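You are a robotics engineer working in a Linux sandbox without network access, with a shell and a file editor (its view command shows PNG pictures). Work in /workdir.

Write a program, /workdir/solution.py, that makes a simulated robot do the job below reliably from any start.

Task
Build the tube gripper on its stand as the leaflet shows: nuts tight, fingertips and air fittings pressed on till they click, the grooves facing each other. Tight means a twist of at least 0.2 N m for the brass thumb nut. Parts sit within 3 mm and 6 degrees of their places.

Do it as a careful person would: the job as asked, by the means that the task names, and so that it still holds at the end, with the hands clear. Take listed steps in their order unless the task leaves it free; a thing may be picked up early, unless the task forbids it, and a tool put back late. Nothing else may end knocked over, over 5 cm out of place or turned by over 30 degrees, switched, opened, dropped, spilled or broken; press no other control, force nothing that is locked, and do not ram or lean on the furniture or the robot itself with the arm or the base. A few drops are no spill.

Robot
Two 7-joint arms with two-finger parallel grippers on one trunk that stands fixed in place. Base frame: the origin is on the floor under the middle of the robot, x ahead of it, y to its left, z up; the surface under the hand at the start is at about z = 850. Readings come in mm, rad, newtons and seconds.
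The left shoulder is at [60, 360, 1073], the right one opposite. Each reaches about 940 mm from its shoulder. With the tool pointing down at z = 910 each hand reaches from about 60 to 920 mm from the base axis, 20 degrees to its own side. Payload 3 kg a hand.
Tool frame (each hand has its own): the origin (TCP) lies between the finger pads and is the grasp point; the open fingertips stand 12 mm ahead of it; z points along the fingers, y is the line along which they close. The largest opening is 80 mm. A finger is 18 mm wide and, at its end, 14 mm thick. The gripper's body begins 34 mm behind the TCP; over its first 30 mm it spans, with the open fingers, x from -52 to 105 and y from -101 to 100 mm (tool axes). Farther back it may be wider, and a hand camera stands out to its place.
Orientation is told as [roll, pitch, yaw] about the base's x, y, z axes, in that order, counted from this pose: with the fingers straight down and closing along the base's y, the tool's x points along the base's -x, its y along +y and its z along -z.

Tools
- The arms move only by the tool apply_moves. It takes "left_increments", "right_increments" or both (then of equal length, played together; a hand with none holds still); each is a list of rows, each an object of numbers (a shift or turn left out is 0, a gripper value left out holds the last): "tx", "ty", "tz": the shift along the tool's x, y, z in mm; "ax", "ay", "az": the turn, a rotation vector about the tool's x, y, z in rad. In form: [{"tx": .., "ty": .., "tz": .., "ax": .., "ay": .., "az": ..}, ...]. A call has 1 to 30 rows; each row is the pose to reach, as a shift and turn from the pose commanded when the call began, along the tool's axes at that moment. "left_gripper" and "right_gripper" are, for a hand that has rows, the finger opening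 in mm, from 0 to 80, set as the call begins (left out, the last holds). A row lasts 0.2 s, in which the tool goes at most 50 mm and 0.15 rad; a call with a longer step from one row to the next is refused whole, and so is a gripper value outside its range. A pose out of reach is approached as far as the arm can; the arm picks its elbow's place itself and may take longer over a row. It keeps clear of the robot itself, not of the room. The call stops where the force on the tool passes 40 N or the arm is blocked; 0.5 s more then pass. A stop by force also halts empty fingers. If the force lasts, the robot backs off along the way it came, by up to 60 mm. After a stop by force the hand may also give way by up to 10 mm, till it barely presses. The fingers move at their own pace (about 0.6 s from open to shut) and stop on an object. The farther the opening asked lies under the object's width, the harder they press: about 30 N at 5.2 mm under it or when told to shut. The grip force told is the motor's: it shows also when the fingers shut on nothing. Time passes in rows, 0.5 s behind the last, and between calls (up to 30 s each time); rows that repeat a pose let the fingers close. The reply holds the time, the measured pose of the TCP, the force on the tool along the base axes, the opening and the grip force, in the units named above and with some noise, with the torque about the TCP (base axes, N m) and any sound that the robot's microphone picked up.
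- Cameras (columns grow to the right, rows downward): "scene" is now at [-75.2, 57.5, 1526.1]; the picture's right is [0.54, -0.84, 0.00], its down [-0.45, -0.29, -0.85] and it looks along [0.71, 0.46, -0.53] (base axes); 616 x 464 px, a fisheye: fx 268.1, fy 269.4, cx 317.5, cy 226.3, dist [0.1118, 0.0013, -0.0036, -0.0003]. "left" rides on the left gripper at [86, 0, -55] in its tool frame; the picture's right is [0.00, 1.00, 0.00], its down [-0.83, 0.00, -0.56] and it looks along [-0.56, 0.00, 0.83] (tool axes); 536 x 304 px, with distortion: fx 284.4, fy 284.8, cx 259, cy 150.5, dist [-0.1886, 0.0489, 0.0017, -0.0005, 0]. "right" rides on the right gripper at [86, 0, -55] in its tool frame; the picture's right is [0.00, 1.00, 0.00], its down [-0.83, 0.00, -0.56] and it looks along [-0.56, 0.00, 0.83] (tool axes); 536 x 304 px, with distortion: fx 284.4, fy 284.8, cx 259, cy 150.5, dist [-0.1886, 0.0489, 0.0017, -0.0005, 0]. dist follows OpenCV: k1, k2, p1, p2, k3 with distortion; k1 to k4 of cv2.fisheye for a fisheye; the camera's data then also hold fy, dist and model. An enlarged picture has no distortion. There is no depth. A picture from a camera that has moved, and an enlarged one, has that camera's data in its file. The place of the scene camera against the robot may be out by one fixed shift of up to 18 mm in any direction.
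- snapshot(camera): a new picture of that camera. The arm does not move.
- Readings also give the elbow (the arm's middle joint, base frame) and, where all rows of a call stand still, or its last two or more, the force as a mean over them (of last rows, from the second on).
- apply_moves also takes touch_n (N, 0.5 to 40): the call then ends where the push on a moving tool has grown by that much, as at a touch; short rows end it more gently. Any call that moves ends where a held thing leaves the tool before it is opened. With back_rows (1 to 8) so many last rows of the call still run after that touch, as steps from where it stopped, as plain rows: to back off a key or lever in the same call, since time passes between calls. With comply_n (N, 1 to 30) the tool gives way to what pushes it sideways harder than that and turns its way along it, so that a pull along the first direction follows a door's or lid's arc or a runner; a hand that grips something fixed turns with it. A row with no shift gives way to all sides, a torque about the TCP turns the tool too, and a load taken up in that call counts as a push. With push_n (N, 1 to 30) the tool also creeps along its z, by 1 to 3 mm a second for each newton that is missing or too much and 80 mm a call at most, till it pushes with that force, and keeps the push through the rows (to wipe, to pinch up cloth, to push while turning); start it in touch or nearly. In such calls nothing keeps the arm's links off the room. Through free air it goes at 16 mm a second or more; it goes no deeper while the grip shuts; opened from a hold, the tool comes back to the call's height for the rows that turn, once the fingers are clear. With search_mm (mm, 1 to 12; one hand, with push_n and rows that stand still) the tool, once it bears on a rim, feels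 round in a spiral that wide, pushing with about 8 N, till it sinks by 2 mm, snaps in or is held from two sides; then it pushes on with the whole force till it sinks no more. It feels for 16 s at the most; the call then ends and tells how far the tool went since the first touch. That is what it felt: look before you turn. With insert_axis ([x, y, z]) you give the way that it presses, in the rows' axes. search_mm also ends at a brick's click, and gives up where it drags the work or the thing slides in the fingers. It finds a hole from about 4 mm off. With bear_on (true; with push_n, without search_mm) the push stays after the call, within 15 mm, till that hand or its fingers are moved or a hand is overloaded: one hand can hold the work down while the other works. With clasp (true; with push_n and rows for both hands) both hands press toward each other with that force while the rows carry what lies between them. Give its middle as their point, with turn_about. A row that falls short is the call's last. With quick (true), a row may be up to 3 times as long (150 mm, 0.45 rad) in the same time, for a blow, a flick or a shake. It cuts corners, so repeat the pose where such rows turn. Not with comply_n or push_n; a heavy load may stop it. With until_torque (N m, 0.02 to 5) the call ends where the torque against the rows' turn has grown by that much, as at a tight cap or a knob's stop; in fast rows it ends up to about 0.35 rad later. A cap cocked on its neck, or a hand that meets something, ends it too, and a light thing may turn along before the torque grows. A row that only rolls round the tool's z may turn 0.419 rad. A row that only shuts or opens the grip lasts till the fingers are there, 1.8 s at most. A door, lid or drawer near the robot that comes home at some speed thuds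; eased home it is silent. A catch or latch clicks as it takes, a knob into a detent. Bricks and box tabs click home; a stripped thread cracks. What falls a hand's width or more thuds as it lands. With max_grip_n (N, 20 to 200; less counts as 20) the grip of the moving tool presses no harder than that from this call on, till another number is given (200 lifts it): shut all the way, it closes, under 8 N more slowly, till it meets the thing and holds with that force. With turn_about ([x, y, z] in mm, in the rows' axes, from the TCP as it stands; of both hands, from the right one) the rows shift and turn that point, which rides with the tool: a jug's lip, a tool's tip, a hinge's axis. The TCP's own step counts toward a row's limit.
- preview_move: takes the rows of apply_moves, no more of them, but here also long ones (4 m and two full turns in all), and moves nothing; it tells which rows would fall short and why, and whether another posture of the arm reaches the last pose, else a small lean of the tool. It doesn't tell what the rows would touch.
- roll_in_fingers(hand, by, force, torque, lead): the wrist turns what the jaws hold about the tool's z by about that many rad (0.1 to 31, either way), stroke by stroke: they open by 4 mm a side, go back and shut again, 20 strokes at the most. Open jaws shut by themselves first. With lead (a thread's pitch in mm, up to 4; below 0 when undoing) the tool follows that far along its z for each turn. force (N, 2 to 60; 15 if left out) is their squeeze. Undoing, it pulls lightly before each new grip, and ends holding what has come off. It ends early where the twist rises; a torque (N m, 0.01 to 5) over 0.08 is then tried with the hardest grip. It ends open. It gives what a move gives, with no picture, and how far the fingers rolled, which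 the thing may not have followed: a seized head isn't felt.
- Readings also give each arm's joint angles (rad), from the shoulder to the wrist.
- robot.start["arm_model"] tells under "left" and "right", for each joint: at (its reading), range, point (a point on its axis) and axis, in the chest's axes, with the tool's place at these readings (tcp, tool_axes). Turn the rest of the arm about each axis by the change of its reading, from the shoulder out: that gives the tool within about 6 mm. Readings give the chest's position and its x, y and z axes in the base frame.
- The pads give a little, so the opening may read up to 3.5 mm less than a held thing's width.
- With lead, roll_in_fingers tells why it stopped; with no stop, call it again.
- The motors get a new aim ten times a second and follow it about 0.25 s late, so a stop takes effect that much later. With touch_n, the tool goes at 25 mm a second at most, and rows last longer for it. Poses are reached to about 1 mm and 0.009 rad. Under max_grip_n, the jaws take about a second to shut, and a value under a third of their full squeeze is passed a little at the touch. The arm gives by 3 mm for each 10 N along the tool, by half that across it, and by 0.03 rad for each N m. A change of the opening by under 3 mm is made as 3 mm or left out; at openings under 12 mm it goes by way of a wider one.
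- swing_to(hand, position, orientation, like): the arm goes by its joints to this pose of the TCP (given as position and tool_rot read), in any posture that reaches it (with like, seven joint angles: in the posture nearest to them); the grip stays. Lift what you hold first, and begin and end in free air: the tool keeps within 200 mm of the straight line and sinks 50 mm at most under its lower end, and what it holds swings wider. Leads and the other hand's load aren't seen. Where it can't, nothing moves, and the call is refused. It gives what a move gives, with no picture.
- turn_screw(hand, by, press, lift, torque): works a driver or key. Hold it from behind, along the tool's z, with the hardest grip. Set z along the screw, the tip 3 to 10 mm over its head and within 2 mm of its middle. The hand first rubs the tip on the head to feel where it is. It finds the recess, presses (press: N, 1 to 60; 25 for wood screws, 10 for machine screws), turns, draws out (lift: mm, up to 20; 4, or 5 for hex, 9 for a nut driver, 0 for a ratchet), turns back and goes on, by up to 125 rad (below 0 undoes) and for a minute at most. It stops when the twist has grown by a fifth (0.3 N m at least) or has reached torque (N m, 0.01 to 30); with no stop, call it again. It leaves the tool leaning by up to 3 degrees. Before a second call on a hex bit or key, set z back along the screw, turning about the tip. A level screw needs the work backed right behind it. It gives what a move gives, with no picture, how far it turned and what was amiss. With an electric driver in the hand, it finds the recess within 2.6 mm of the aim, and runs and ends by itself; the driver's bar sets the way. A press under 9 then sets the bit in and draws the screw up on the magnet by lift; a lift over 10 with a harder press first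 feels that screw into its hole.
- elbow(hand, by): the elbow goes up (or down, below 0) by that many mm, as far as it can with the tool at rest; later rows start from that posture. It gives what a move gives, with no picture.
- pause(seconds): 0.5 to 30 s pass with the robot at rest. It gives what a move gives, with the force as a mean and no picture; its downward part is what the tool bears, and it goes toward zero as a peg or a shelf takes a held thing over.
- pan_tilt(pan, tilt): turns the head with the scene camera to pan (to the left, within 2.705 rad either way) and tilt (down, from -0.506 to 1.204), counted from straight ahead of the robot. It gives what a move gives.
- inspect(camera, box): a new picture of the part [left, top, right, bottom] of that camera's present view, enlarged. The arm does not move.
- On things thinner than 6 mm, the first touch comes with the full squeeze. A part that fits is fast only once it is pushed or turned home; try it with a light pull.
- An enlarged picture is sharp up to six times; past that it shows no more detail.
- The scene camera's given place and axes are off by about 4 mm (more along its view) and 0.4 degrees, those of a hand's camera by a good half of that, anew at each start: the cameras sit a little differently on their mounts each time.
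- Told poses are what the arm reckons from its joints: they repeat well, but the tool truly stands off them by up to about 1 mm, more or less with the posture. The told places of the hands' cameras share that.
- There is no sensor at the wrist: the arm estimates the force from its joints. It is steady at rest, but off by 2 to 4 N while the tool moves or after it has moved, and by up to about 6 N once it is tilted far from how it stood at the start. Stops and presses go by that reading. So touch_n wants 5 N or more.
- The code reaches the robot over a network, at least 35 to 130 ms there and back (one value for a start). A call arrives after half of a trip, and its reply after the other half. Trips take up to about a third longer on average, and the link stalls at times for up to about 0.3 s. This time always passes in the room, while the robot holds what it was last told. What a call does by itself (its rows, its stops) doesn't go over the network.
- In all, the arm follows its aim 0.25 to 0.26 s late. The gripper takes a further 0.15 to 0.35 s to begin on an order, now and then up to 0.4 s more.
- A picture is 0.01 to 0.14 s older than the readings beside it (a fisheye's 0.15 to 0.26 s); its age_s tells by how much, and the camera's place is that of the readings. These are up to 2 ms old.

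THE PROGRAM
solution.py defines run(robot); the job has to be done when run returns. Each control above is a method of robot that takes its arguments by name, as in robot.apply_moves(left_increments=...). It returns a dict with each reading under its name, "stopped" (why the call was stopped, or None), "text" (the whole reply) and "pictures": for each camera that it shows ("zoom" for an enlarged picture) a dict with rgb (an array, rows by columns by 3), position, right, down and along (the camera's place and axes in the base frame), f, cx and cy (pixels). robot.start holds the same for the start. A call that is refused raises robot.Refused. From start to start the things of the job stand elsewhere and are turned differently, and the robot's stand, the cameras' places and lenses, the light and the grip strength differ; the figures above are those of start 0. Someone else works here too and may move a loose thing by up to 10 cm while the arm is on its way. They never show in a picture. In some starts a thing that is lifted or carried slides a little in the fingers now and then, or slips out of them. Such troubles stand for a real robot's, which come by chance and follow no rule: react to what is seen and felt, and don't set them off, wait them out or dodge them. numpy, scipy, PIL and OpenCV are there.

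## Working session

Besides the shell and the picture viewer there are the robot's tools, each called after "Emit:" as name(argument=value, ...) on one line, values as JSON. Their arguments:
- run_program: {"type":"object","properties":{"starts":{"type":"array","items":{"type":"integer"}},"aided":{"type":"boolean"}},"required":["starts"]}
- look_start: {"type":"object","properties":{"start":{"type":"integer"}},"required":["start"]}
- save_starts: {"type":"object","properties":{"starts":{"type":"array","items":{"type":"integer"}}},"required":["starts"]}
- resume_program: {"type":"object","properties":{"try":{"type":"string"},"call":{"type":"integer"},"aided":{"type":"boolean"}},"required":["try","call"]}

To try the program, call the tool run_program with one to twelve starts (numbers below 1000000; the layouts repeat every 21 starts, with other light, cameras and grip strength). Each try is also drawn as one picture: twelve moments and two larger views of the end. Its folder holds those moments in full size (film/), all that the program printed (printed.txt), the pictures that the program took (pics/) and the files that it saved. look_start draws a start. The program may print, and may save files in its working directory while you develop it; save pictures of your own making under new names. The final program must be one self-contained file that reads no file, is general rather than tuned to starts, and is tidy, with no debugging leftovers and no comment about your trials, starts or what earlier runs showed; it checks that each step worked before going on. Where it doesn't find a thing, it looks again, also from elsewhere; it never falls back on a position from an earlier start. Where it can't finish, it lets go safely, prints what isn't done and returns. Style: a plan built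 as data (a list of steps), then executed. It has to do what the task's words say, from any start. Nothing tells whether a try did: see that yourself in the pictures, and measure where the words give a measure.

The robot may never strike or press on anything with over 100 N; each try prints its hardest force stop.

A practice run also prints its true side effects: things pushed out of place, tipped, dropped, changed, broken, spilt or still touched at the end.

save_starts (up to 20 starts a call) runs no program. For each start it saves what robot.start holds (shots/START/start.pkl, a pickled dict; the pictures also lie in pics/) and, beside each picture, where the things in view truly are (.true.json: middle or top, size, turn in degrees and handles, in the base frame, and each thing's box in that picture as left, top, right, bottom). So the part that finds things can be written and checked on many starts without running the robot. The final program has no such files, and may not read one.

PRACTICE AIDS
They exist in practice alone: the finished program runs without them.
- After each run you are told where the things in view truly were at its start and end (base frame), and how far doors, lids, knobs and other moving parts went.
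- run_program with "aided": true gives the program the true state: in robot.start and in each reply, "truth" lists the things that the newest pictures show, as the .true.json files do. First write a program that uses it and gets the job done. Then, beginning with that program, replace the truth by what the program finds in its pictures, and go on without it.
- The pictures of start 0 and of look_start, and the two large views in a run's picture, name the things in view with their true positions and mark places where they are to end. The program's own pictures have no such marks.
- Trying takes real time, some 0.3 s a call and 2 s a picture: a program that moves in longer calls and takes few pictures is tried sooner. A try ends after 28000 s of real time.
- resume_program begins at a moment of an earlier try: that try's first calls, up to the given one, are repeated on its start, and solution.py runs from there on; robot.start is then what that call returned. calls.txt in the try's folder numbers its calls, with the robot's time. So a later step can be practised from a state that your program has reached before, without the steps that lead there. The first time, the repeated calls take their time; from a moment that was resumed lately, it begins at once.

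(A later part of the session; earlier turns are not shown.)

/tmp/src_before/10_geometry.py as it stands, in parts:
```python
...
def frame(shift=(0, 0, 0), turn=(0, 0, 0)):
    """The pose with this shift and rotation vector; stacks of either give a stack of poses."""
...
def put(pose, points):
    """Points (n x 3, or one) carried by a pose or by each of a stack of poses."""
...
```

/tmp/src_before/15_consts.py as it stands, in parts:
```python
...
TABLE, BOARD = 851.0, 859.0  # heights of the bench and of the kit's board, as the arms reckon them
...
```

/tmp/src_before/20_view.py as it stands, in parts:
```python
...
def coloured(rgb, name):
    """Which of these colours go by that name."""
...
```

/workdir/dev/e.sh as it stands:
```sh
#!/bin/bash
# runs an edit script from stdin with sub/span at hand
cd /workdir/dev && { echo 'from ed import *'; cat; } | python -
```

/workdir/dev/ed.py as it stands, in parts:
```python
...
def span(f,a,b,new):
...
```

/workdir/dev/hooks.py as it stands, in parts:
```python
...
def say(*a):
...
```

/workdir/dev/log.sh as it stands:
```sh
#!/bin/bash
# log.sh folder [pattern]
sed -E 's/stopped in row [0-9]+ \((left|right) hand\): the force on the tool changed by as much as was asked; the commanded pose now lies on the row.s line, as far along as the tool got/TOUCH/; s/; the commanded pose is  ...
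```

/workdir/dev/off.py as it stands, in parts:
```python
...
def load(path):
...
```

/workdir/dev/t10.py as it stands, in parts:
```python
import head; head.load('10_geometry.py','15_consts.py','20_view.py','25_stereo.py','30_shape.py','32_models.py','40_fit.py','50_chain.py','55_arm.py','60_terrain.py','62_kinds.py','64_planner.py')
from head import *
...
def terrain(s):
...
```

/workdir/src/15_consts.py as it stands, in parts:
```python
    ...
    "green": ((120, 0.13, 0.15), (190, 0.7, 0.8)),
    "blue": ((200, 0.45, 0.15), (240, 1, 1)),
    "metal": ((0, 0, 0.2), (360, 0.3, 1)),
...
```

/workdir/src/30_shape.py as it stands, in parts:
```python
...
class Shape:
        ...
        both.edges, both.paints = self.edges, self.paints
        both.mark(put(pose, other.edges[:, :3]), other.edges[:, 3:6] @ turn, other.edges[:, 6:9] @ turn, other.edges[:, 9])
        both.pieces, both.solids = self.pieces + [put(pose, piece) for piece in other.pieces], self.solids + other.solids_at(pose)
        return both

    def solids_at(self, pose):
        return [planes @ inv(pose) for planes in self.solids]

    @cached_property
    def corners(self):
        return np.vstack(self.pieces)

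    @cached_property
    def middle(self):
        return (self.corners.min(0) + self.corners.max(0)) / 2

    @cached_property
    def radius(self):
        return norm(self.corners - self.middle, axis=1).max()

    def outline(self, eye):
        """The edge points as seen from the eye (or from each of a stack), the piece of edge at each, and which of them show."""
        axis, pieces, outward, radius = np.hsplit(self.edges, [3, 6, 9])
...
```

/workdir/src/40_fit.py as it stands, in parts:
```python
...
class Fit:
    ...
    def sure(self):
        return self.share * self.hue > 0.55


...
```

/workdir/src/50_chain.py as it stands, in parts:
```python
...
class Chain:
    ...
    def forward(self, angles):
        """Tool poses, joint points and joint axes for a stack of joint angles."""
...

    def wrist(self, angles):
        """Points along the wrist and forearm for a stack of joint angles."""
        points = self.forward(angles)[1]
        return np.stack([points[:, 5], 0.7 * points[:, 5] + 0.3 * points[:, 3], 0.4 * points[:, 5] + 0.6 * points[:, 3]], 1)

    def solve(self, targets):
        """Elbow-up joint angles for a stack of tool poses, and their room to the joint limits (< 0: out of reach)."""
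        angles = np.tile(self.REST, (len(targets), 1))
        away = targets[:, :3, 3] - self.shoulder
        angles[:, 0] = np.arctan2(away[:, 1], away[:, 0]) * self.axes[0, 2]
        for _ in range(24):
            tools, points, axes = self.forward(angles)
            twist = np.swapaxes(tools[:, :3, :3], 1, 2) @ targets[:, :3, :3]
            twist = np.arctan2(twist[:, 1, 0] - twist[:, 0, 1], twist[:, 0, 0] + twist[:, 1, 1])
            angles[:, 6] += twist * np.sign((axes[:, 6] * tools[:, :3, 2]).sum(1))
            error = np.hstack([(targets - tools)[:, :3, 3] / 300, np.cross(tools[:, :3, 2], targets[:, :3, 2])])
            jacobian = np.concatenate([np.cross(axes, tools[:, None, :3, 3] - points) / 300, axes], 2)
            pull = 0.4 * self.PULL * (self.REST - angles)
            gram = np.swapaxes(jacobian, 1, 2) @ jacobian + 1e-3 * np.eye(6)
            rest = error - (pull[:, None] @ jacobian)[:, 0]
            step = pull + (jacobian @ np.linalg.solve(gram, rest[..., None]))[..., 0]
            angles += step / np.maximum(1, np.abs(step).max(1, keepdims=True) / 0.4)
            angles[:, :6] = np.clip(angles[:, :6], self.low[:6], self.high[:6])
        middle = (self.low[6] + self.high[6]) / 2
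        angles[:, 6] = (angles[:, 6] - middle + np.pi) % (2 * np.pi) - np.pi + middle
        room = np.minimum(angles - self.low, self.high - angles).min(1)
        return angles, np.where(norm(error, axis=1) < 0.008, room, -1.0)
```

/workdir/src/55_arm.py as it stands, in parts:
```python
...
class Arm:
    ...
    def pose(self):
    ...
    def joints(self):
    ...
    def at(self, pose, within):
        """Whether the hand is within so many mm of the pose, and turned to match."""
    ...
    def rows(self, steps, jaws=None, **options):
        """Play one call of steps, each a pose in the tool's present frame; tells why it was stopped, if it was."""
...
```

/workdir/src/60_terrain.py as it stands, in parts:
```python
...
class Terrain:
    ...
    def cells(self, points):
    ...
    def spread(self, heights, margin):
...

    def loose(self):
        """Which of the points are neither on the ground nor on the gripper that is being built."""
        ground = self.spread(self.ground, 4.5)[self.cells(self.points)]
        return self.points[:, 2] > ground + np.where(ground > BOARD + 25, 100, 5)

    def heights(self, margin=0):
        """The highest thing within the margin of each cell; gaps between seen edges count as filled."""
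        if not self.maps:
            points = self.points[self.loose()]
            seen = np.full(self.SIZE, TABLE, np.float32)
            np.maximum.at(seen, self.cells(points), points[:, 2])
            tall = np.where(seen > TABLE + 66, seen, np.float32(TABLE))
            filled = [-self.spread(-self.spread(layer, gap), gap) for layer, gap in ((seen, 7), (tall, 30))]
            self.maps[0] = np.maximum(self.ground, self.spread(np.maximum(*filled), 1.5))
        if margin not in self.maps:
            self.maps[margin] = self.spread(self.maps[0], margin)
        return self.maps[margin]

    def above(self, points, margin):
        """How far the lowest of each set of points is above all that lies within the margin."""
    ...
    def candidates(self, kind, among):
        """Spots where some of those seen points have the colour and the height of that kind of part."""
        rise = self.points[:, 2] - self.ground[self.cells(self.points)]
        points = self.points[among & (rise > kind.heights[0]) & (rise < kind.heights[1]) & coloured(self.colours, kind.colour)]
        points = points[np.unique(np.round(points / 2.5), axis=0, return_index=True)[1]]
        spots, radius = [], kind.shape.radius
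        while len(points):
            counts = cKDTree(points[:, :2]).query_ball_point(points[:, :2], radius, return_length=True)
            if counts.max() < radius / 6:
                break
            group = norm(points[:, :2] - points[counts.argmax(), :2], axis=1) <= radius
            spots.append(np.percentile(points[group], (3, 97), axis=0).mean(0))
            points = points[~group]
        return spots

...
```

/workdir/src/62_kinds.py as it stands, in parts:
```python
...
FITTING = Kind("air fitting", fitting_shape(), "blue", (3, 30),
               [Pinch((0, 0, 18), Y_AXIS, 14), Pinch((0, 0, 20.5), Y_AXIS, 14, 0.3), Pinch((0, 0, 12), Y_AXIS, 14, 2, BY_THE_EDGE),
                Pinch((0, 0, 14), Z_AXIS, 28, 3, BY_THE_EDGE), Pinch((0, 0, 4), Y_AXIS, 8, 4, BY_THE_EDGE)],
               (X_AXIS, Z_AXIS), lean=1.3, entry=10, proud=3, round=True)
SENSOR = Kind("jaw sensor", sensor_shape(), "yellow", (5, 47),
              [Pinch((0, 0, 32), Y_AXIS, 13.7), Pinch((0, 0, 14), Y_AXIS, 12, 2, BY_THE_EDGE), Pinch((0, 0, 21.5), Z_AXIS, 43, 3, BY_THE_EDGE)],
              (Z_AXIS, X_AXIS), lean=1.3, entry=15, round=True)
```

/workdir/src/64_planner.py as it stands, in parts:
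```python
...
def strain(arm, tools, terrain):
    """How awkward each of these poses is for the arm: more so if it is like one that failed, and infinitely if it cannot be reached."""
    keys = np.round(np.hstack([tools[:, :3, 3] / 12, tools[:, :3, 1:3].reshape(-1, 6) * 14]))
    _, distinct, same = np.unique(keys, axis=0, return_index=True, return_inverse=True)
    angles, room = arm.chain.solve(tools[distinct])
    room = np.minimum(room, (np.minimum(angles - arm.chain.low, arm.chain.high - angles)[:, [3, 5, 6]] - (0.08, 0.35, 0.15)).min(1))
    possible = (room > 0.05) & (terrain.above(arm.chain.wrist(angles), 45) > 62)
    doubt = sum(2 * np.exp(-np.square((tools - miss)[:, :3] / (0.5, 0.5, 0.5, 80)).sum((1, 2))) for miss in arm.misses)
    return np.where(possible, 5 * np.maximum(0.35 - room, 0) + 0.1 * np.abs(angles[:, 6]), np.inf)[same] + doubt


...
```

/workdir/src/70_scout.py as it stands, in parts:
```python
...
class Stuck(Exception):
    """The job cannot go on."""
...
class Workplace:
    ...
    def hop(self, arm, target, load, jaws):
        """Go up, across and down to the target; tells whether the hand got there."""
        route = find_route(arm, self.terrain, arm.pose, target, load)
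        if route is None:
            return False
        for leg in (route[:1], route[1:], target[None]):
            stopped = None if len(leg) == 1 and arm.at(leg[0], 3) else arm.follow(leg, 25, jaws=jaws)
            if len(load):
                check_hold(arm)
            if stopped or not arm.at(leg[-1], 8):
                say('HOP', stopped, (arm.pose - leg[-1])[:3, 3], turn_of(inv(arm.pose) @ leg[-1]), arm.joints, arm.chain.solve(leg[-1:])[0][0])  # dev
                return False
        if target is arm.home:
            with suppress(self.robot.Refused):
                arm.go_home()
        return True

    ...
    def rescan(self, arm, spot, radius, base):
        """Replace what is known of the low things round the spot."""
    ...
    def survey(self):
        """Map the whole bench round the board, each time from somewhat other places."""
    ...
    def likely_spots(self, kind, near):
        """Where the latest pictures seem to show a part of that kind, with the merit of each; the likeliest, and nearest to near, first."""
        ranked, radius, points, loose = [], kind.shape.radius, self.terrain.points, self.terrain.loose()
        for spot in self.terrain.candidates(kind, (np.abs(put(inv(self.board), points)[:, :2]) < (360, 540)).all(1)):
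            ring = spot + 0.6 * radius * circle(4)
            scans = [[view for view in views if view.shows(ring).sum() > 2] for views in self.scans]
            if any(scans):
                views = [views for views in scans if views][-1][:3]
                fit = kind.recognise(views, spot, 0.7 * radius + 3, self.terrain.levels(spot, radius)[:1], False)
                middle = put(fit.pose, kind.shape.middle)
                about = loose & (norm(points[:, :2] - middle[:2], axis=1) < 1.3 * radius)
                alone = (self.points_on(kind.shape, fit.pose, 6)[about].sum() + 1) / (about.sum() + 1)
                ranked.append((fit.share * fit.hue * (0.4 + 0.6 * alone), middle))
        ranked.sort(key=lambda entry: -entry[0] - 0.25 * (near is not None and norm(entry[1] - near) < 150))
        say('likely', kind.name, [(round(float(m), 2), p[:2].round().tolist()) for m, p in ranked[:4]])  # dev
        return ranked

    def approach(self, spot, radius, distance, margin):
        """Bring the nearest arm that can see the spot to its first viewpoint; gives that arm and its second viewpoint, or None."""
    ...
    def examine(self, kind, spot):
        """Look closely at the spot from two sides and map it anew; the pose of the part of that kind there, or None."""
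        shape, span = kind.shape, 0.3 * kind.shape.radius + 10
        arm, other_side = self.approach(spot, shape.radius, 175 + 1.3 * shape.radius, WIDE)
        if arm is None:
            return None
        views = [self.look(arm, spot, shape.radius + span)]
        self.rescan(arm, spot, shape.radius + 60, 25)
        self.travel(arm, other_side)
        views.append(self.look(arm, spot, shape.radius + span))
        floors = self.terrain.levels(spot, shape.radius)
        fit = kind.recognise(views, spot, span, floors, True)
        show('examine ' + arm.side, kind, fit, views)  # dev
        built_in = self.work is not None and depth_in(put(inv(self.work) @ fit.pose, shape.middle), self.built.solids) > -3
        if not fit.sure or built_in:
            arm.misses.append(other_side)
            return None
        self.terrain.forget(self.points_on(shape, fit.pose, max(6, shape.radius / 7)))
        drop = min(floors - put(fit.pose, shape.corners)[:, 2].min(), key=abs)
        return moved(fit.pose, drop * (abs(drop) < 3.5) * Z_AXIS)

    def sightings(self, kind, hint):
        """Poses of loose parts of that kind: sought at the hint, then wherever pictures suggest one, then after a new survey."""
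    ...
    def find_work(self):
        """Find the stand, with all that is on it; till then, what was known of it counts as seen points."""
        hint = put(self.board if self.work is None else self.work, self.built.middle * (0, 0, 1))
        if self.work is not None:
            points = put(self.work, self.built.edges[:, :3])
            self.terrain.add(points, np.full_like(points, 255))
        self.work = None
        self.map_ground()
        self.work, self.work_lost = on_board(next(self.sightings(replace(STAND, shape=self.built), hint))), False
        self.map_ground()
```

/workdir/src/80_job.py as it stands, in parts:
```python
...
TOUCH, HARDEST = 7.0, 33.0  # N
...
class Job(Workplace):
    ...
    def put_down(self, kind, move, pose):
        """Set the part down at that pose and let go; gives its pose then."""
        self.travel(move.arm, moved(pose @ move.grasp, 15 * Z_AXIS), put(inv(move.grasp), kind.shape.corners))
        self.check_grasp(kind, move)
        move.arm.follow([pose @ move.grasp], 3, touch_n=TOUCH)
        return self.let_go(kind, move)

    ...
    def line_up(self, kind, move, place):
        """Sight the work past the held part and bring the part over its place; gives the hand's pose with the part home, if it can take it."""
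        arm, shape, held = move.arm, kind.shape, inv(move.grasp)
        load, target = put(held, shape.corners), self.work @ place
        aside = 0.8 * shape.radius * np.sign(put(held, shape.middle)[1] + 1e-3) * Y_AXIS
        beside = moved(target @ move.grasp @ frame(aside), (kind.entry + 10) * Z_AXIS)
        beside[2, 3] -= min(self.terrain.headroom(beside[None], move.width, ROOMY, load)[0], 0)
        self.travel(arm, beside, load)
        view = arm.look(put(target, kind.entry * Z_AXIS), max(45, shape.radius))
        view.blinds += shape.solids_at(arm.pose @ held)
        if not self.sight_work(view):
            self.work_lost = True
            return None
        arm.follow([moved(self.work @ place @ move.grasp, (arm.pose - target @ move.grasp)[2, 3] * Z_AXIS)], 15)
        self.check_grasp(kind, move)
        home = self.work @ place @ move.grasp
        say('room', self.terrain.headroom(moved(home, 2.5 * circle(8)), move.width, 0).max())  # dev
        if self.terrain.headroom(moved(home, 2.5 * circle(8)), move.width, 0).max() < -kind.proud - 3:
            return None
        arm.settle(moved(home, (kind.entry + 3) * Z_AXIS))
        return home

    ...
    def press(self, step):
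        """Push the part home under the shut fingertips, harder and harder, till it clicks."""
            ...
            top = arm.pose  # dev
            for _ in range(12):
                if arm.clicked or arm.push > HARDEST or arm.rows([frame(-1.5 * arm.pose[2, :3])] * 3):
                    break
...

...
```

```bash
cd /workdir; dev/e.sh <<'EOF'
sub('15_consts.py', '"blue": ((200, 0.45, 0.15)', '"blue": ((200, 0.34, 0.1)')
sub('40_fit.py', "        return self.share * self.hue > 0.55", "        return self.share > 0.55")
sub('70_scout.py', "        if not fit.sure or built_in:", "        if fit.share * fit.hue < 0.55 or built_in:")
sub('30_shape.py', '''    @cached_property
    def middle(self):''', '''    @cached_property
    def points(self):
        """Points along all its edges."""
        return np.vstack([self.corners, self.edges[::2, :3]])

    @cached_property
    def middle(self):''')
sub('80_job.py', "put(inv(move.grasp), kind.shape.corners))", "put(inv(move.grasp), kind.shape.points))")
sub('80_job.py', "put(held, shape.corners), self.work @ place", "put(held, shape.points), self.work @ place")
sub('70_scout.py', "put(self.work, self.built.edges[:, :3])", "put(self.work, self.built.points)")
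span('50_chain.py', "    def wrist(self", "    def solve(self", '''    def wrist(self, angles):
        """Points along the wrist and the forearm, which bulges to one side, for a stack of joint angles."""
        _, points, axes = self.forward(angles)
        along = [points[:, 5] + share * (points[:, 3] - points[:, 5]) for share in (0, 0.3, 0.6)]
        return np.stack(along + [point - 70 * axes[:, 5] for point in along[:2]], 1)

''')
sub('64_planner.py', "    return np.where(possible, 5 * np.maximum(0.35 - room, 0) + 0.1 * np.abs(angles[:, 6]), np.inf)[same] + doubt",
 "    twist = 2 * np.maximum(np.abs(angles[:, 4]) - 1.2, 0) + 0.1 * np.abs(angles[:, 6])\n    return np.where(possible, 5 * np.maximum(0.35 - room, 0) + twist, np.inf)[same] + doubt")
sub('70_scout.py', '''            if stopped or not arm.at(leg[-1], 8):''', '''            wrist = arm.chain.wrist(arm.joints[None])[0] + (target - arm.pose)[:3, 3]
            if stopped or not arm.at(leg[-1], 8) or (len(leg) > 1 and self.terrain.above(wrist, 45) < 75):''')
span('60_terrain.py', "    def loose(self):", "    def heights(self", '''    def rises(self):
        """How high each point stands over the ground about it."""
        return self.points[:, 2] - self.spread(self.ground, 4.5)[self.cells(self.points)]

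    def loose(self):
        """Which of the points are neither on the ground nor on the gripper that is being built."""
        rises = self.rises()
        return rises > np.where(self.points[:, 2] - rises > BOARD + 25, 100, 5)

''')
sub('60_terrain.py', '''        rise = self.points[:, 2] - self.ground[self.cells(self.points)]
        points = self.points[among & (rise > kind.heights[0]) & (rise < kind.heights[1]) & coloured(self.colours, kind.colour)]''',
'''        rises = self.rises()
        points = self.points[among & (rises > kind.heights[0]) & (rises < kind.heights[1]) & coloured(self.colours, kind.colour)]''')
sub('70_scout.py', "ranked.append((fit.share * fit.hue * (0.4 + 0.6 * alone), middle))", "ranked.append((fit.share * fit.hue * (0.4 + 0.6 * alone), middle if fit.share * fit.hue > 0.45 else spot))")
sub('80_job.py', "            for _ in range(12):\n                if arm.clicked or arm.push > HARDEST or arm.rows([frame(-1.5 * arm.pose[2, :3])] * 3):",
 "            for _ in range(14):\n                if arm.clicked or arm.push > HARDEST or arm.rows([frame(-2 * arm.pose[2, :3])] * 3):")
EOF
sed -n '/def likely_spots/,/def approach/p;/def sightings/,/def find_work/p' src/70_scout.py; python build.py; cat > dev/t14.py <<'EOF'
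from off import *
import glob
for f in sys.argv[1:]:
    job, a = load(f)
    for kind in (FITTING, SENSOR):
        r = job.likely_spots(kind, None); print('   all', [(round(float(m), 2), p.round().tolist()) for m, p in r])
EOF
cd dev; ls ../runs/022_start{4,5,6}/state | grep step | tr '\n' ' '; python t14.py 022_start5/state/0265_step.pkl 022_start4/state/0440_step.pkl 022_start6/state/0257_step.pkl 022_start4/state/0245_step.pkl | grep all
```

```text
    def likely_spots(self, kind, near):
        """Where the latest pictures seem to show a part of that kind, with the merit of each; the likeliest, and nearest to near, first."""
        ranked, radius, points, loose = [], kind.shape.radius, self.terrain.points, self.terrain.loose()
        for spot in self.terrain.candidates(kind, (np.abs(put(inv(self.board), points)[:, :2]) < (360, 540)).all(1)):
            ring = spot + 0.6 * radius * circle(4)
            scans = [[view for view in views if view.shows(ring).sum() > 2] for views in self.scans]
            if any(scans):
                views = [views for views in scans if views][-1][:3]
                fit = kind.recognise(views, spot, 0.7 * radius + 3, self.terrain.levels(spot, radius)[:1], False)
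                middle = put(fit.pose, kind.shape.middle)
                about = loose & (norm(points[:, :2] - middle[:2], axis=1) < 1.3 * radius)
                alone = (self.points_on(kind.shape, fit.pose, 6)[about].sum() + 1) / (about.sum() + 1)
                ranked.append((fit.share * fit.hue * (0.4 + 0.6 * alone), middle if fit.share * fit.hue > 0.45 else spot))
        ranked.sort(key=lambda entry: -entry[0] - 0.25 * (near is not None and norm(entry[1] - near) < 150))
        say('likely', kind.name, [(round(float(m), 2), p[:2].round().tolist()) for m, p in ranked[:4]])  # dev
        return ranked

    def approach(self, spot, radius, distance, margin):
    def sightings(self, kind, hint):
        """Poses of loose parts of that kind: sought at the hint, then wherever pictures suggest one, then after a new survey."""
        for attempt, least in enumerate((0.35, 0.25, 0.15)):
            if attempt:
                self.survey()
            tried = []
            while len(tried) < 5:
                if hint is None or tried or attempt:
                    spots = [spot for merit, spot in self.likely_spots(kind, hint) if merit > least]
                    spots = [spot for spot in spots if all(norm(spot - other) > 8 for other in tried)]
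                    if not spots:
                        break
                    hint = spots[0]
                tried.append(hint)
                pose = self.examine(kind, hint)
                if pose is not None:
                    yield pose
                elif not attempt:
                    arm = self.approach(hint, kind.shape.radius, 340, 45)[0]
                    if arm is not None:
                        self.rescan(arm, hint, 150, 45)
        raise Stuck(f"found no {kind.name} that a hand could take")

    def find_work(self):
1806 lines
0090_step.pkl 0123_step.pkl 0245_step.pkl 0404_step.pkl 0440_step.pkl 0088_step.pkl 0120_step.pkl 0265_step.pkl 0438_step.pkl 0470_step.pkl 0088_step.pkl 0124_step.pkl 0257_step.pkl 0472_step.pkl 0504_step.pkl    all [(0.16, [481.0, 31.0, 867.0]), (0.01, [869.0, 462.0, 863.0])]
   all [(0.82, [500.0, -132.0, 880.0]), (0.77, [722.0, -232.0, 880.0]), (0.41, [558.0, 376.0, 857.0]), (0.25, [749.0, -28.0, 863.0]), (0.24, [738.0, -26.0, 863.0]), (0.22, [589.0, 376.0, 857.0]), (0.2, [764.0, -36.0, 860.0]), (0.02, [801.0, -1.0, 887.0]), (0.01, [663.0, -138.0, 874.0]), (0.01, [819.0, 220.0, 892.0]), (0.01, [465.0, 34.0, 858.0]), (0.01, [807.0, 66.0, 888.0]), (0.0, [812.0, -95.0, 864.0])]
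   all [(0.01, [811.0, 15.0, 877.0])]
   all [(0.29, [538.0, 85.0, 864.0]), (0.25, [682.0, -215.0, 871.0]), (0.24, [465.0, -70.0, 857.0]), (0.13, [504.0, 432.0, 890.0]), (0.02, [767.0, -215.0, 863.0]), (0.02, [805.0, 196.0, 889.0]), (0.01, [816.0, 38.0, 885.0]), (0.01, [470.0, -90.0, 867.0]), (0.01, [542.0, 428.0, 857.0]), (0.01, [819.0, -29.0, 887.0])]
   all [(0.71, [510.0, 140.0, 857.0]), (0.01, [921.0, 378.0, 856.0]), (0.01, [866.0, -106.0, 879.0]), (0.01, [869.0, -83.0, 879.0])]
   all [(0.74, [595.0, -350.0, 881.0]), (0.32, [581.0, 2.0, 866.0]), (0.29, [531.0, 231.0, 852.0]), (0.29, [525.0, 217.0, 858.0]), (0.13, [593.0, 316.0, 875.0]), (0.1, [679.0, -282.0, 873.0]), (0.02, [830.0, -289.0, 863.0]), (0.02, [809.0, -131.0, 857.0]), (0.02, [881.0, 98.0, 890.0]), (0.01, [873.0, -129.0, 887.0]), (0.01, [874.0, -60.0, 887.0]), (0.01, [508.0, 206.0, 876.0]), (0.0, [865.0, -209.0, 864.0])]
   all [(0.86, [523.0, -329.0, 856.0]), (0.01, [865.0, 473.0, 857.0])]
   all [(0.78, [488.0, -163.0, 881.0]), (0.54, [518.0, 87.0, 880.0]), (0.27, [526.0, 428.0, 876.0]), (0.24, [682.0, -215.0, 873.0]), (0.17, [514.0, -329.0, 858.0]), (0.01, [819.0, -29.0, 885.0]), (0.01, [815.0, 42.0, 886.0]), (0.01, [769.0, -214.0, 861.0]), (0.01, [464.0, -63.0, 874.0]), (0.01, [552.0, 430.0, 856.0]), (0.01, [802.0, 196.0, 890.0]), (0.01, [823.0, -110.0, 858.0])]
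```

```bash
cd /workdir; dev/e.sh <<'EOF'
sub('70_scout.py', '''    def likely_spots(self, kind, near):
        """Where the latest pictures seem to show a part of that kind, with the merit of each; the likeliest, and nearest to near, first."""''',
'''    def likely_spots(self, kind):
        """Where the latest pictures seem to show a part of that kind, with the merit of each."""''')
span('70_scout.py', "        ranked.sort(key", "        return ranked", "        say('likely', kind.name, [(round(float(m), 2), p[:2].round().tolist()) for m, p in sorted(ranked, key=lambda e: -e[0])[:4]])  # dev\n")
span('70_scout.py', "    def sightings(self", "    def find_work(self", '''    def sightings(self, kind, hint):
        """Poses of loose parts of that kind: sought at the hint, then wherever pictures suggest one, then after a new survey."""
        def promise(merit, spot):
            return merit + 0.25 * (hint is not None and norm(spot - hint) < 150) - 0.5 * sum(norm(spot - other) < 15 for other in tried)

        tried = []
        for attempt, least in enumerate((0.28, 0.0, -0.5)):
            if attempt:
                self.survey()
            for _ in range(5):
                options = [(1, hint)] if hint is not None and not tried else self.likely_spots(kind)
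                merit, spot = max(options, key=lambda option: promise(*option), default=(-1, None))
                if spot is None or promise(merit, spot) < least:
                    break
                tried.append(spot)
                pose = self.examine(kind, spot)
                if pose is not None:
                    yield pose
                elif merit > 0.5:
                    arm = self.approach(spot, kind.shape.radius, 340, 45)[0]
                    if arm is not None:
                        self.rescan(arm, spot, 150, 45)
        raise Stuck(f"found no {kind.name} that a hand could take")

''')
sub('70_scout.py', "(0.28, 0.0, -0.5)", "(0.1, 0.0, -0.5)")
sub('70_scout.py', "return merit + 0.25 * (hint is not None and norm(spot - hint) < 150)", "return merit * (1.5 if hint is not None and norm(spot - hint) < 150 else 1)")
EOF
python build.py
```

```text
1806 lines
```

Emit:
run_program(starts=[0,1,3,5,7,9])

```text
start 0: the program ran to its end; ended at 63 s after 67 calls; force stops 0; side effects: none; picture: runs/023_start0/film.png
truly, at the start (base frame, mm): service stand middle [782.0, 154.0, 873.0], turned -89.0 degrees; gripper body middle [840.0, 390.0, 891.0], turned -22.0 degrees; gripper finger middle [609.0, 423.0, 877.0], turned 99.0 degrees; jaw sensor middle [739.0, -145.0, 879.0], turned -31.0 degrees; gripper finger middle [660.0, 144.0, 885.0], turned 121.0 degrees; jaw sensor middle [619.0, -85.0, 871.0], turned -56.0 degrees; grooved fingertip middle [786.0, -53.0, 869.0], turned -79.0 degrees; brass thumb nut middle [798.0, -124.0, 866.0], turned 55.0 degrees; air fitting middle [683.0, 88.0, 865.0], turned 68.0 degrees; grooved fingertip middle [761.0, 18.0, 869.0], turned -174.0 degrees; brass thumb nut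 middle [879.0, 154.0, 866.0], turned 101.0 degrees; air fitting middle [850.0, -146.0, 865.0], turned -94.0 degrees
truly, at the end (base frame, mm): service stand middle [782.0, 154.0, 873.0], turned -89.0 degrees; gripper body middle [840.0, 390.0, 891.0], turned -22.0 degrees; gripper finger middle [609.0, 423.0, 877.0], turned 99.0 degrees; jaw sensor middle [739.0, -145.0, 879.0], turned -31.0 degrees; gripper finger middle [660.0, 144.0, 885.0], turned 121.0 degrees; jaw sensor middle [619.0, -85.0, 871.0], turned -56.0 degrees; grooved fingertip middle [786.0, -53.0, 869.0], turned -79.0 degrees; brass thumb nut middle [798.0, -124.0, 866.0], turned 55.0 degrees; air fitting middle [683.0, 88.0, 865.0], turned 68.0 degrees; grooved fingertip middle [761.0, 18.0, 869.0], turned -174.0 degrees; brass thumb nut middle [879.0, 154.0, 866.0], turned 101.0 degrees; air fitting middle [850.0, -146.0, 865.0], turned -94.0 degrees; gripper kit board middle [774.0, 154.0, 860.0], turned -89.0 degrees; blank tube middle [671.0, 626.0, 905.0], turned -90.0 degrees; sample tube middle [671.0, 678.0, 905.0], turned -90.0 degrees
Stopped: found no clear way for the arm
Not done: body on the stand, right finger, left finger, right thumb nut, left thumb nut, right fingertip, left fingertip, right air fitting, left air fitting, right jaw sensor, left jaw sensor

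start 1: the program ran to its end; ended at 1417 s after 954 calls; force stops 0; side effects: none; picture: runs/023_start1/film.png
truly, at the start (base frame, mm): service stand middle [664.0, 109.0, 873.0], turned -91.0 degrees; gripper body middle [738.0, 354.0, 891.0], turned -148.0 degrees; gripper finger middle [588.0, 243.0, 885.0], turned 40.0 degrees; jaw sensor middle [551.0, -133.0, 879.0], turned -109.0 degrees; gripper finger middle [493.0, 350.0, 859.0], turned 111.0 degrees; jaw sensor middle [538.0, 69.0, 879.0], turned -136.0 degrees; grooved fingertip middle [757.0, 89.0, 869.0], turned 102.0 degrees; brass thumb nut middle [640.0, -73.0, 866.0], turned -81.0 degrees; air fitting middle [595.0, -250.0, 857.0], turned 160.0 degrees; grooved fingertip middle [774.0, -1.0, 869.0], turned 106.0 degrees; brass thumb nut middle [836.0, -67.0, 858.0], turned 110.0 degrees; air fitting middle [566.0, -186.0, 865.0], turned 48.0 degrees; gripper kit board middle [656.0, 109.0, 860.0], turned -91.0 degrees
truly, at the end (base frame, mm): service stand middle [664.0, 109.0, 873.0], turned -91.0 degrees; gripper body middle [660.0, 109.0, 908.0], turned -91.0 degrees; gripper finger middle [677.0, 148.0, 949.0], turned 90.0 degrees; jaw sensor middle [633.0, 56.0, 900.0], turned -63.0 degrees; gripper finger middle [675.0, 70.0, 949.0], turned -91.0 degrees; jaw sensor middle [636.0, 164.0, 900.0], turned -100.0 degrees; grooved fingertip middle [676.0, 95.0, 975.0], turned -91.0 degrees; brass thumb nut middle [675.0, 51.0, 939.0], turned -96.0 degrees; air fitting middle [634.0, 92.0, 898.0], turned 147.0 degrees; grooved fingertip middle [677.0, 122.0, 975.0], turned 89.0 degrees; brass thumb nut middle [677.0, 167.0, 939.0], turned -150.0 degrees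; air fitting middle [635.0, 128.0, 898.0], turned -129.0 degrees; blank tube middle [571.0, 576.0, 905.0], turned -90.0 degrees; sample tube middle [571.0, 628.0, 905.0], turned -90.0 degrees; glass test tube middle [597.0, 627.0, 905.0], turned -90.0 degrees; cream tube rack middle [585.0, 640.0, 881.0], turned -90.0 degrees
The gripper is built.

start 3: the program ran to its end; ended at 1416 s after 930 calls; force stops 0; side effects: none; picture: runs/023_start3/film.png
truly, at the start (base frame, mm): service stand middle [683.0, 139.0, 873.0], turned -90.0 degrees; gripper body middle [719.0, 440.0, 891.0], turned 68.0 degrees; gripper finger middle [552.0, 356.0, 885.0], turned 88.0 degrees; jaw sensor middle [528.0, 87.0, 871.0], turned -98.0 degrees; gripper finger middle [564.0, 137.0, 885.0], turned -98.0 degrees; jaw sensor middle [518.0, 44.0, 871.0], turned -133.0 degrees; grooved fingertip middle [706.0, -125.0, 869.0], turned 99.0 degrees; brass thumb nut middle [797.0, 264.0, 866.0], turned -126.0 degrees; air fitting middle [715.0, -187.0, 857.0], turned -32.0 degrees; grooved fingertip middle [799.0, -53.0, 869.0], turned 74.0 degrees; brass thumb nut middle [662.0, -114.0, 866.0], turned 5.0 degrees; air fitting middle [624.0, -198.0, 857.0], turned 23.0 degrees; gripper kit board middle [675.0, 139.0, 860.0], turned -90.0 degrees; blank tube middle [571.0, 626.0, 905.0], turned -90.0 degrees
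truly, at the end (base frame, mm): service stand middle [684.0, 139.0, 873.0], turned -90.0 degrees; gripper body middle [680.0, 139.0, 908.0], turned -91.0 degrees; gripper finger middle [696.0, 99.0, 949.0], turned -90.0 degrees; jaw sensor middle [655.0, 193.0, 900.0], turned -63.0 degrees; gripper finger middle [697.0, 178.0, 949.0], turned 91.0 degrees; jaw sensor middle [654.0, 85.0, 900.0], turned -99.0 degrees; grooved fingertip middle [696.0, 125.0, 975.0], turned -90.0 degrees; brass thumb nut middle [696.0, 81.0, 939.0], turned 164.0 degrees; air fitting middle [654.0, 121.0, 898.0], turned -155.0 degrees; grooved fingertip middle [697.0, 153.0, 975.0], turned 90.0 degrees; brass thumb nut middle [697.0, 197.0, 939.0], turned -26.0 degrees; air fitting middle [654.0, 157.0, 898.0], turned -165.0 degrees; blank tube middle [571.0, 626.0, 905.0], turned -90.0 degrees; sample tube middle [571.0, 678.0, 905.0], turned -90.0 degrees; glass test tube middle [597.0, 677.0, 905.0], turned -90.0 degrees; cream tube rack middle [585.0, 690.0, 881.0], turned -90.0 degrees
The gripper is built.

start 5: the program ran to its end; ended at 1255 s after 851 calls; force stops 0; side effects: none; picture: runs/023_start5/film.png
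truly, at the start (base frame, mm): service stand middle [618.0, 60.0, 873.0], turned -90.0 degrees; gripper body middle [654.0, 308.0, 891.0], turned -61.0 degrees; gripper finger middle [513.0, 264.0, 885.0], turned 91.0 degrees; jaw sensor middle [500.0, -132.0, 879.0], turned -114.0 degrees; gripper finger middle [521.0, 162.0, 885.0], turned 117.0 degrees; jaw sensor middle [720.0, -232.0, 879.0], turned 144.0 degrees; grooved fingertip middle [727.0, 95.0, 869.0], turned -79.0 degrees; brass thumb nut middle [731.0, -13.0, 866.0], turned -135.0 degrees; air fitting middle [474.0, 32.0, 859.0], turned -162.0 degrees; grooved fingertip middle [668.0, -229.0, 869.0], turned -166.0 degrees; brass thumb nut middle [668.0, -133.0, 866.0], turned -153.0 degrees; air fitting middle [588.0, 180.0, 865.0], turned 36.0 degrees; gripper kit board middle [610.0, 60.0, 860.0], turned -90.0 degrees; gripper leaflet middle [892.0, 125.0, 983.0], turned -95.0 degrees
truly, at the end (base frame, mm): service stand middle [618.0, 60.0, 873.0], turned -90.0 degrees; gripper body middle [615.0, 60.0, 908.0], turned -90.0 degrees; gripper finger middle [630.0, 21.0, 949.0], turned -89.0 degrees; jaw sensor middle [589.0, 114.0, 900.0], turned -60.0 degrees; gripper finger middle [631.0, 99.0, 949.0], turned 89.0 degrees; jaw sensor middle [589.0, 6.0, 900.0], turned 158.0 degrees; grooved fingertip middle [630.0, 46.0, 975.0], turned -90.0 degrees; brass thumb nut middle [631.0, 118.0, 939.0], turned -149.0 degrees; air fitting middle [589.0, 78.0, 898.0], turned -165.0 degrees; grooved fingertip middle [631.0, 73.0, 975.0], turned 89.0 degrees; brass thumb nut middle [631.0, 2.0, 939.0], turned -161.0 degrees; air fitting middle [589.0, 42.0, 898.0], turned 159.0 degrees; cream tube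 rack middle [535.0, 590.0, 881.0], turned -90.0 degrees; lab beaker middle [680.0, 540.0, 897.0], turned -70.0 degrees
The gripper is built.

start 7: the program ran to its end; ended at 1750 s after 1103 calls; force stops 0; side effects: none; picture: runs/023_start7/film.png
truly, at the start (base frame, mm): service stand middle [718.0, 60.0, 873.0], turned -90.0 degrees; gripper body middle [793.0, 365.0, 891.0], turned -79.0 degrees; gripper finger middle [552.0, 175.0, 859.0], turned 86.0 degrees; jaw sensor middle [689.0, -184.0, 879.0], turned -14.0 degrees; gripper finger middle [582.0, 334.0, 886.0], turned 29.0 degrees; jaw sensor middle [643.0, -313.0, 871.0], turned -155.0 degrees; grooved fingertip middle [823.0, -177.0, 869.0], turned 25.0 degrees; brass thumb nut middle [817.0, 90.0, 866.0], turned 1.0 degrees; air fitting middle [632.0, 147.0, 865.0], turned -20.0 degrees; grooved fingertip middle [799.0, -93.0, 869.0], turned 85.0 degrees; brass thumb nut middle [832.0, -25.0, 866.0], turned -50.0 degrees; air fitting middle [705.0, -236.0, 865.0], turned 45.0 degrees; gripper kit board middle [710.0, 60.0, 860.0], turned -90.0 degrees; blank tube middle [621.0, 526.0, 905.0], turned -90.0 degrees
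truly, at the end (base frame, mm): service stand middle [719.0, 61.0, 873.0], turned -90.0 degrees; gripper body middle [715.0, 60.0, 908.0], turned -90.0 degrees; gripper finger middle [731.0, 21.0, 949.0], turned -89.0 degrees; jaw sensor middle [689.0, 113.0, 900.0], turned -24.0 degrees; gripper finger middle [731.0, 99.0, 949.0], turned 92.0 degrees; jaw sensor middle [690.0, 6.0, 900.0], turned -120.0 degrees; grooved fingertip middle [731.0, 74.0, 975.0], turned 91.0 degrees; brass thumb nut middle [731.0, 118.0, 939.0], turned 77.0 degrees; air fitting middle [689.0, 78.0, 898.0], turned 140.0 degrees; grooved fingertip middle [731.0, 47.0, 975.0], turned -90.0 degrees; brass thumb nut middle [731.0, 2.0, 939.0], turned 109.0 degrees; air fitting middle [689.0, 42.0, 898.0], turned -170.0 degrees; blank tube middle [621.0, 526.0, 905.0], turned -90.0 degrees; sample tube middle [621.0, 578.0, 905.0], turned -90.0 degrees; glass test tube middle [647.0, 577.0, 905.0], turned -90.0 degrees; cream tube rack middle [635.0, 590.0, 881.0], turned -90.0 degrees
The gripper is built.

start 9: the program ran to its end; ended at 1500 s after 974 calls; force stops 0; side effects: none; picture: runs/023_start9/film.png
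truly, at the start (base frame, mm): service stand middle [663.0, 188.0, 873.0], turned -88.0 degrees; gripper body middle [692.0, 486.0, 891.0], turned -10.0 degrees; gripper finger middle [568.0, 551.0, 877.0], turned 145.0 degrees; jaw sensor middle [637.0, -36.0, 879.0], turned -111.0 degrees; gripper finger middle [539.0, 468.0, 885.0], turned 141.0 degrees; jaw sensor middle [614.0, -104.0, 879.0], turned -145.0 degrees; grooved fingertip middle [811.0, 45.0, 860.0], turned -28.0 degrees; brass thumb nut middle [780.0, -50.0, 866.0], turned -52.0 degrees; air fitting middle [527.0, -113.0, 857.0], turned 158.0 degrees; grooved fingertip middle [811.0, 94.0, 859.0], turned -178.0 degrees; brass thumb nut middle [654.0, 40.0, 866.0], turned 72.0 degrees; air fitting middle [554.0, 251.0, 865.0], turned -33.0 degrees; gripper kit board middle [655.0, 188.0, 860.0], turned -88.0 degrees
truly, at the end (base frame, mm): service stand middle [663.0, 188.0, 873.0], turned -88.0 degrees; gripper body middle [660.0, 188.0, 908.0], turned -88.0 degrees; gripper finger middle [674.0, 227.0, 949.0], turned 93.0 degrees; jaw sensor middle [636.0, 133.0, 900.0], turned -65.0 degrees; gripper finger middle [677.0, 150.0, 949.0], turned -88.0 degrees; jaw sensor middle [632.0, 241.0, 900.0], turned -108.0 degrees; grooved fingertip middle [676.0, 175.0, 975.0], turned -88.0 degrees; brass thumb nut middle [678.0, 131.0, 939.0], turned -54.0 degrees; air fitting middle [634.0, 169.0, 898.0], turned -9.0 degrees; grooved fingertip middle [675.0, 202.0, 975.0], turned 92.0 degrees; brass thumb nut middle [673.0, 246.0, 939.0], turned 52.0 degrees; air fitting middle [633.0, 205.0, 898.0], turned 155.0 degrees; blank tube middle [571.0, 676.0, 905.0], turned -90.0 degrees; sample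 tube middle [571.0, 728.0, 905.0], turned -90.0 degrees; glass test tube middle [597.0, 727.0, 905.0], turned -90.0 degrees
solution.py:1527: RuntimeWarning: invalid value encountered in arccos
  say('touch', arm.side, felt, (arm.pose - tool)[:3, 3], 'slant', np.degrees(np.arccos(-tool[2, 2])), 'heading', np.degrees(heading(-tool[:3, 0])), arm.push)  # dev
The gripper is built.
```

```bash
cd /workdir; cat > dev/odd.sh <<'EOF'
#!/bin/bash
for d in /workdir/runs/$1_start*; do n=$(basename $d); echo "## $n"; W=${W:-130} /workdir/dev/log.sh $n "ASTRAY|UNSURE|PUT BACK|HOP|by way|NO MOVE|BLOCKED|thud|survey|FAILED|Stopped|no viewp|blocked|hardest|dragged|crack" | awk '!/survey/ || c++' | head -${N:-25}; done
EOF
chmod +x dev/odd.sh; dev/odd.sh 023; tail -5 runs/023_start0/log.txt
```

```text
## 023_start0
 67 63s by way of home
 67 63s by way of home
 67 63s by way of home
 67 63s by way of home
Stopped: found no clear way for the arm
## 023_start1
 604 876s NO MOVE
 703 1054s pregrasp fingertip 0.07 score -35 col 0.20 at [446.9 1.1 862. ] up [0. 0. 1.] low 851.0 d [-2.54 0.25 0. ] [-0. -0. 0.8
 703 1054s ASTRAY (array([449.4 , 0.9 , 862.03]),)
 713 1065s examine left fingertip 0.36 score -7 col 0.05 at [431.2 9.5 859.8] up [0.03 -0.95 0.31] low 846.6 UNSURE
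## 023_start3
 669 999s ASTRAY (array([697.81, 152.3 , 980.07]),)
 788 1194s ASTRAY (array([627.01, -125.76, 917.73]),)
 802 1218s examine right air fitting 0.34 score -7 col 0.02 at [618.3 -128.2 868. ] up [0.89 0.13 0.44] low 858.9 UNSURE
## 023_start5
 631 909s ASTRAY (array([630.88, 74.07, 979.72]),)
## 023_start7
 183 264s no viewpoints [1081.42 -203.17 862.52]
 183 264s no viewpoints [1098.34 -379.9 879.41]
 196 295s examine right finger 0.29 score -35 at [556.2 -127.5 865.9] up [-0.6 0.61 -0.52] low 853.5 UNSURE
 277 437s ASTRAY (array([830.17, -25.84, 925.8 ]),)
 527 824s NO MOVE
 534 840s dragged [0. 30. 0.] None
 840 1318s ASTRAY (array([731.69, 71.66, 979.75]),)
## 023_start9
 642 953s ASTRAY (array([557.54, 27.64, 920.34]),)
 652 963s examine left fingertip 0.36 score -7 col 0.07 at [548.4 15.9 871.2] up [0.33 -0.94 0.01] low 858.5 UNSURE
 751 1117s NO MOVE
 756 1132s dragged [-30. 0. 0.] None
 776 1164s by way of home
  12    10s board [776.82 152.73] 263.75 626.56
  67    63s by way of home
  67    63s by way of home
  67    63s by way of home
  67    63s by way of home
```

View /workdir/runs/023_start9/film.png

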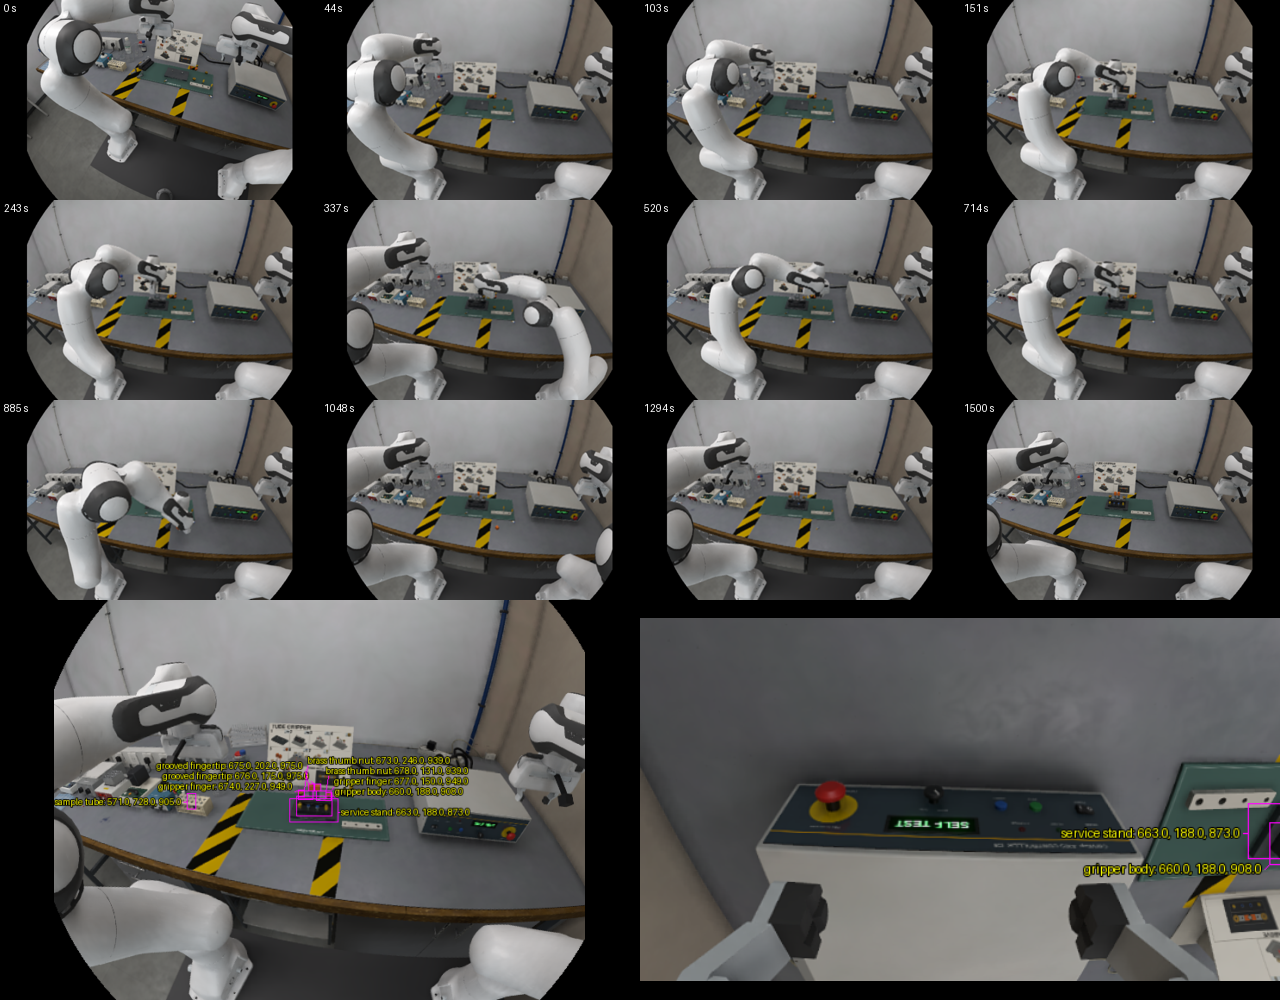

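```bash
cd /workdir; for s in 3 5 7; do W=175 dev/log.sh 023_start$s | awk '/===== right fingertip/,/===== right air/' | grep -E "=====|lower|search|seat|touch|SOUND|ASTRAY" ; done; cat > dev/t15.py <<'EOF'
from off import *
job, _ = load('023_start0/state/0067_stuck.pkl')
for arm in job.arms:
    q, room = arm.chain.solve(arm.pose[None]); print(arm.pose[:3,3], arm.joints, q, room)
EOF
cd dev; python t15.py
```

```text
 527 764s ===== right fingertip
 587 865s lower TOUCH [-0.1 -0.51 5.37] [-0.7, -3.9, 0.7]
 590 868s seat fingertip 0.82 score 63 at [697.5 125.5 981. ] up [-0.02 0.01 1. ] low 969.7 d [-0.12 -0.19 5.94] [1.1 -0.5 0.2] deg
 595 876s touch left TOUCH [-0.65 -0.06 0.82] slant 0.0 heading -15.0 2.1
 600 883s SOUND heard: snap 'snap'
 601 884s ===== left fingertip
 660 985s lower TOUCH [0.03 0.34 11.49] [-2.1, -2.0, -0.5]
 661 988s search [0.03 0.64 4.89] | stopped in row 3 (left hand): it sank and bears again, or is held from two sides
 664 991s seat fingertip 0.91 score 55 at [698.2 152.4 979.5] up [-0. 0.01 1. ] low 968.4 d [0.37 0.07 3.91] [-0.1 0.4 -0.1] deg
 668 997s touch left None [0.1 0.04 -11.17] slant 0.0 heading -90.0 1.2
 669 999s ASTRAY (array([697.81, 152.3 , 980.07]),)
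 672 1003s seat fingertip 0.93 score 75 at [698.2 152.7 980.5] up [-0.01 -0.01 1. ] low 969.4 d [0.38 0.9 4.92] [-0.6 -0.4 0.6] deg
 678 1014s touch left TOUCH [0.29 -0.37 -0.51] slant 0.0 heading 75.0 0.3
 683 1020s SOUND heard: snap 'snap'
 684 1021s ===== right air fitting
 521 734s ===== right fingertip
 577 824s lower TOUCH [0.45 -0.75 11.25] [-0.5, -1.5, 0.0]
 578 829s search [-0.75 0.15 4.05] | stopped in row 3 (left hand): it sank and bears again, or is held from two sides
 581 831s seat fingertip 0.91 score 76 at [629.9 47.1 979.8] up [0. 0. 1.] low 968.7 d [-0.33 -0.06 3.89] [-0. -0.1 0.3] deg
 586 839s touch left TOUCH [-0.84 0.09 -0.72] slant 0.0 heading -30.0 0.4
 590 844s SOUND heard: snap 'snap'
 591 846s ===== left fingertip
 622 891s lower TOUCH [0.33 -0.17 11.47] [-0.6, 0.3, -2.3]
 623 898s search [0.83 0.93 4.87] | stopped in row 3 (right hand): it sank and bears again, or is held from two sides
 626 902s seat fingertip 0.81 score 49 at [631.1 74.1 979.8] up [-0.01 0. 1. ] low 968.7 d [0.21 0.07 4.6 ] [-0.6 0.3 -0.1] deg
 630 908s touch right None [0.08 0.05 -11.46] slant 0.0 heading 90.0 -1.3
 631 909s ASTRAY (array([630.88, 74.07, 979.72]),)
 638 925s seat fingertip 0.93 score 76 at [631. 74.7 979.3] up [-0.01 -0.01 1. ] low 968.1 d [0.15 0.56 4.67] [-0.4 -0.4 -0.7] deg
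 644 934s touch left TOUCH [0.05 -0.55 0.3 ] slant 0.0 heading -90.0 1.0
 648 939s SOUND heard: snap 'snap'
 649 940s ===== right air fitting
 725 1128s ===== right fingertip
 757 1180s lower TOUCH [0.18 -0.74 7.17] [0.6, -1.1, -0.5]
 758 1188s search [-0.82 -0.64 5.17] | stopped in row 3 (right hand): it sank and bears again, or is held from two sides
 761 1190s seat fingertip 0.94 score 64 at [729.7 47.1 979.7] up [-0. 0. 1.] low 968.6 d [0.13 -0.24 4.32] [0.1 -0.3 -0.3] deg
 765 1200s touch right TOUCH [0.29 0.16 -0.06] slant 11.46 heading 30.0 2.1
 771 1207s SOUND heard: snap 'snap'
 772 1209s ===== left fingertip
 831 1300s lower TOUCH [-0.09 0.3 11.99] [1.1, -0.7, -0.8]
 832 1307s search [1.01 0.2 4.89] | stopped in row 3 (left hand): it sank and bears again, or is held from two sides
 835 1310s seat fingertip 0.91 score 55 at [732. 71.8 979.4] up [0.01 0.01 1. ] low 968.2 d [0.29 0.18 4.14] [0.4 0.6 0.3] deg
 839 1316s touch left None [0.16 0.29 -10.69] slant 0.0 heading -90.0 0.6
 840 1318s ASTRAY (array([731.69, 71.66, 979.75]),)
 843 1322s seat fingertip 0.93 score 76 at [731.5 72.5 981.2] up [-0.01 -0. 1. ] low 970.2 d [0.17 0.56 5.3 ] [-0.3 -0.2 0.4] deg
 849 1331s touch left TOUCH [0.55 -1.17 -0.89] slant 11.46 heading -60.0 0.2
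 854 1338s SOUND heard: snap 'snap'
 855 1339s ===== right air fitting
[ 419.81  471.27 1200.24] [-0.27 -0.57 -0.02  2.29 -0.01  1.43 -0.29] [[-0.2  -0.58 -0.08  2.29 -0.04  1.43 -0.26]] [0.74]
[ 653.2    66.68 1145.74] [ 0.47  0.95  0.49  0.43 -0.34  1.88  0.7 ] [[0.58 0.86 0.07 0.62 0.01 1.81 0.63]] [-1.]
```

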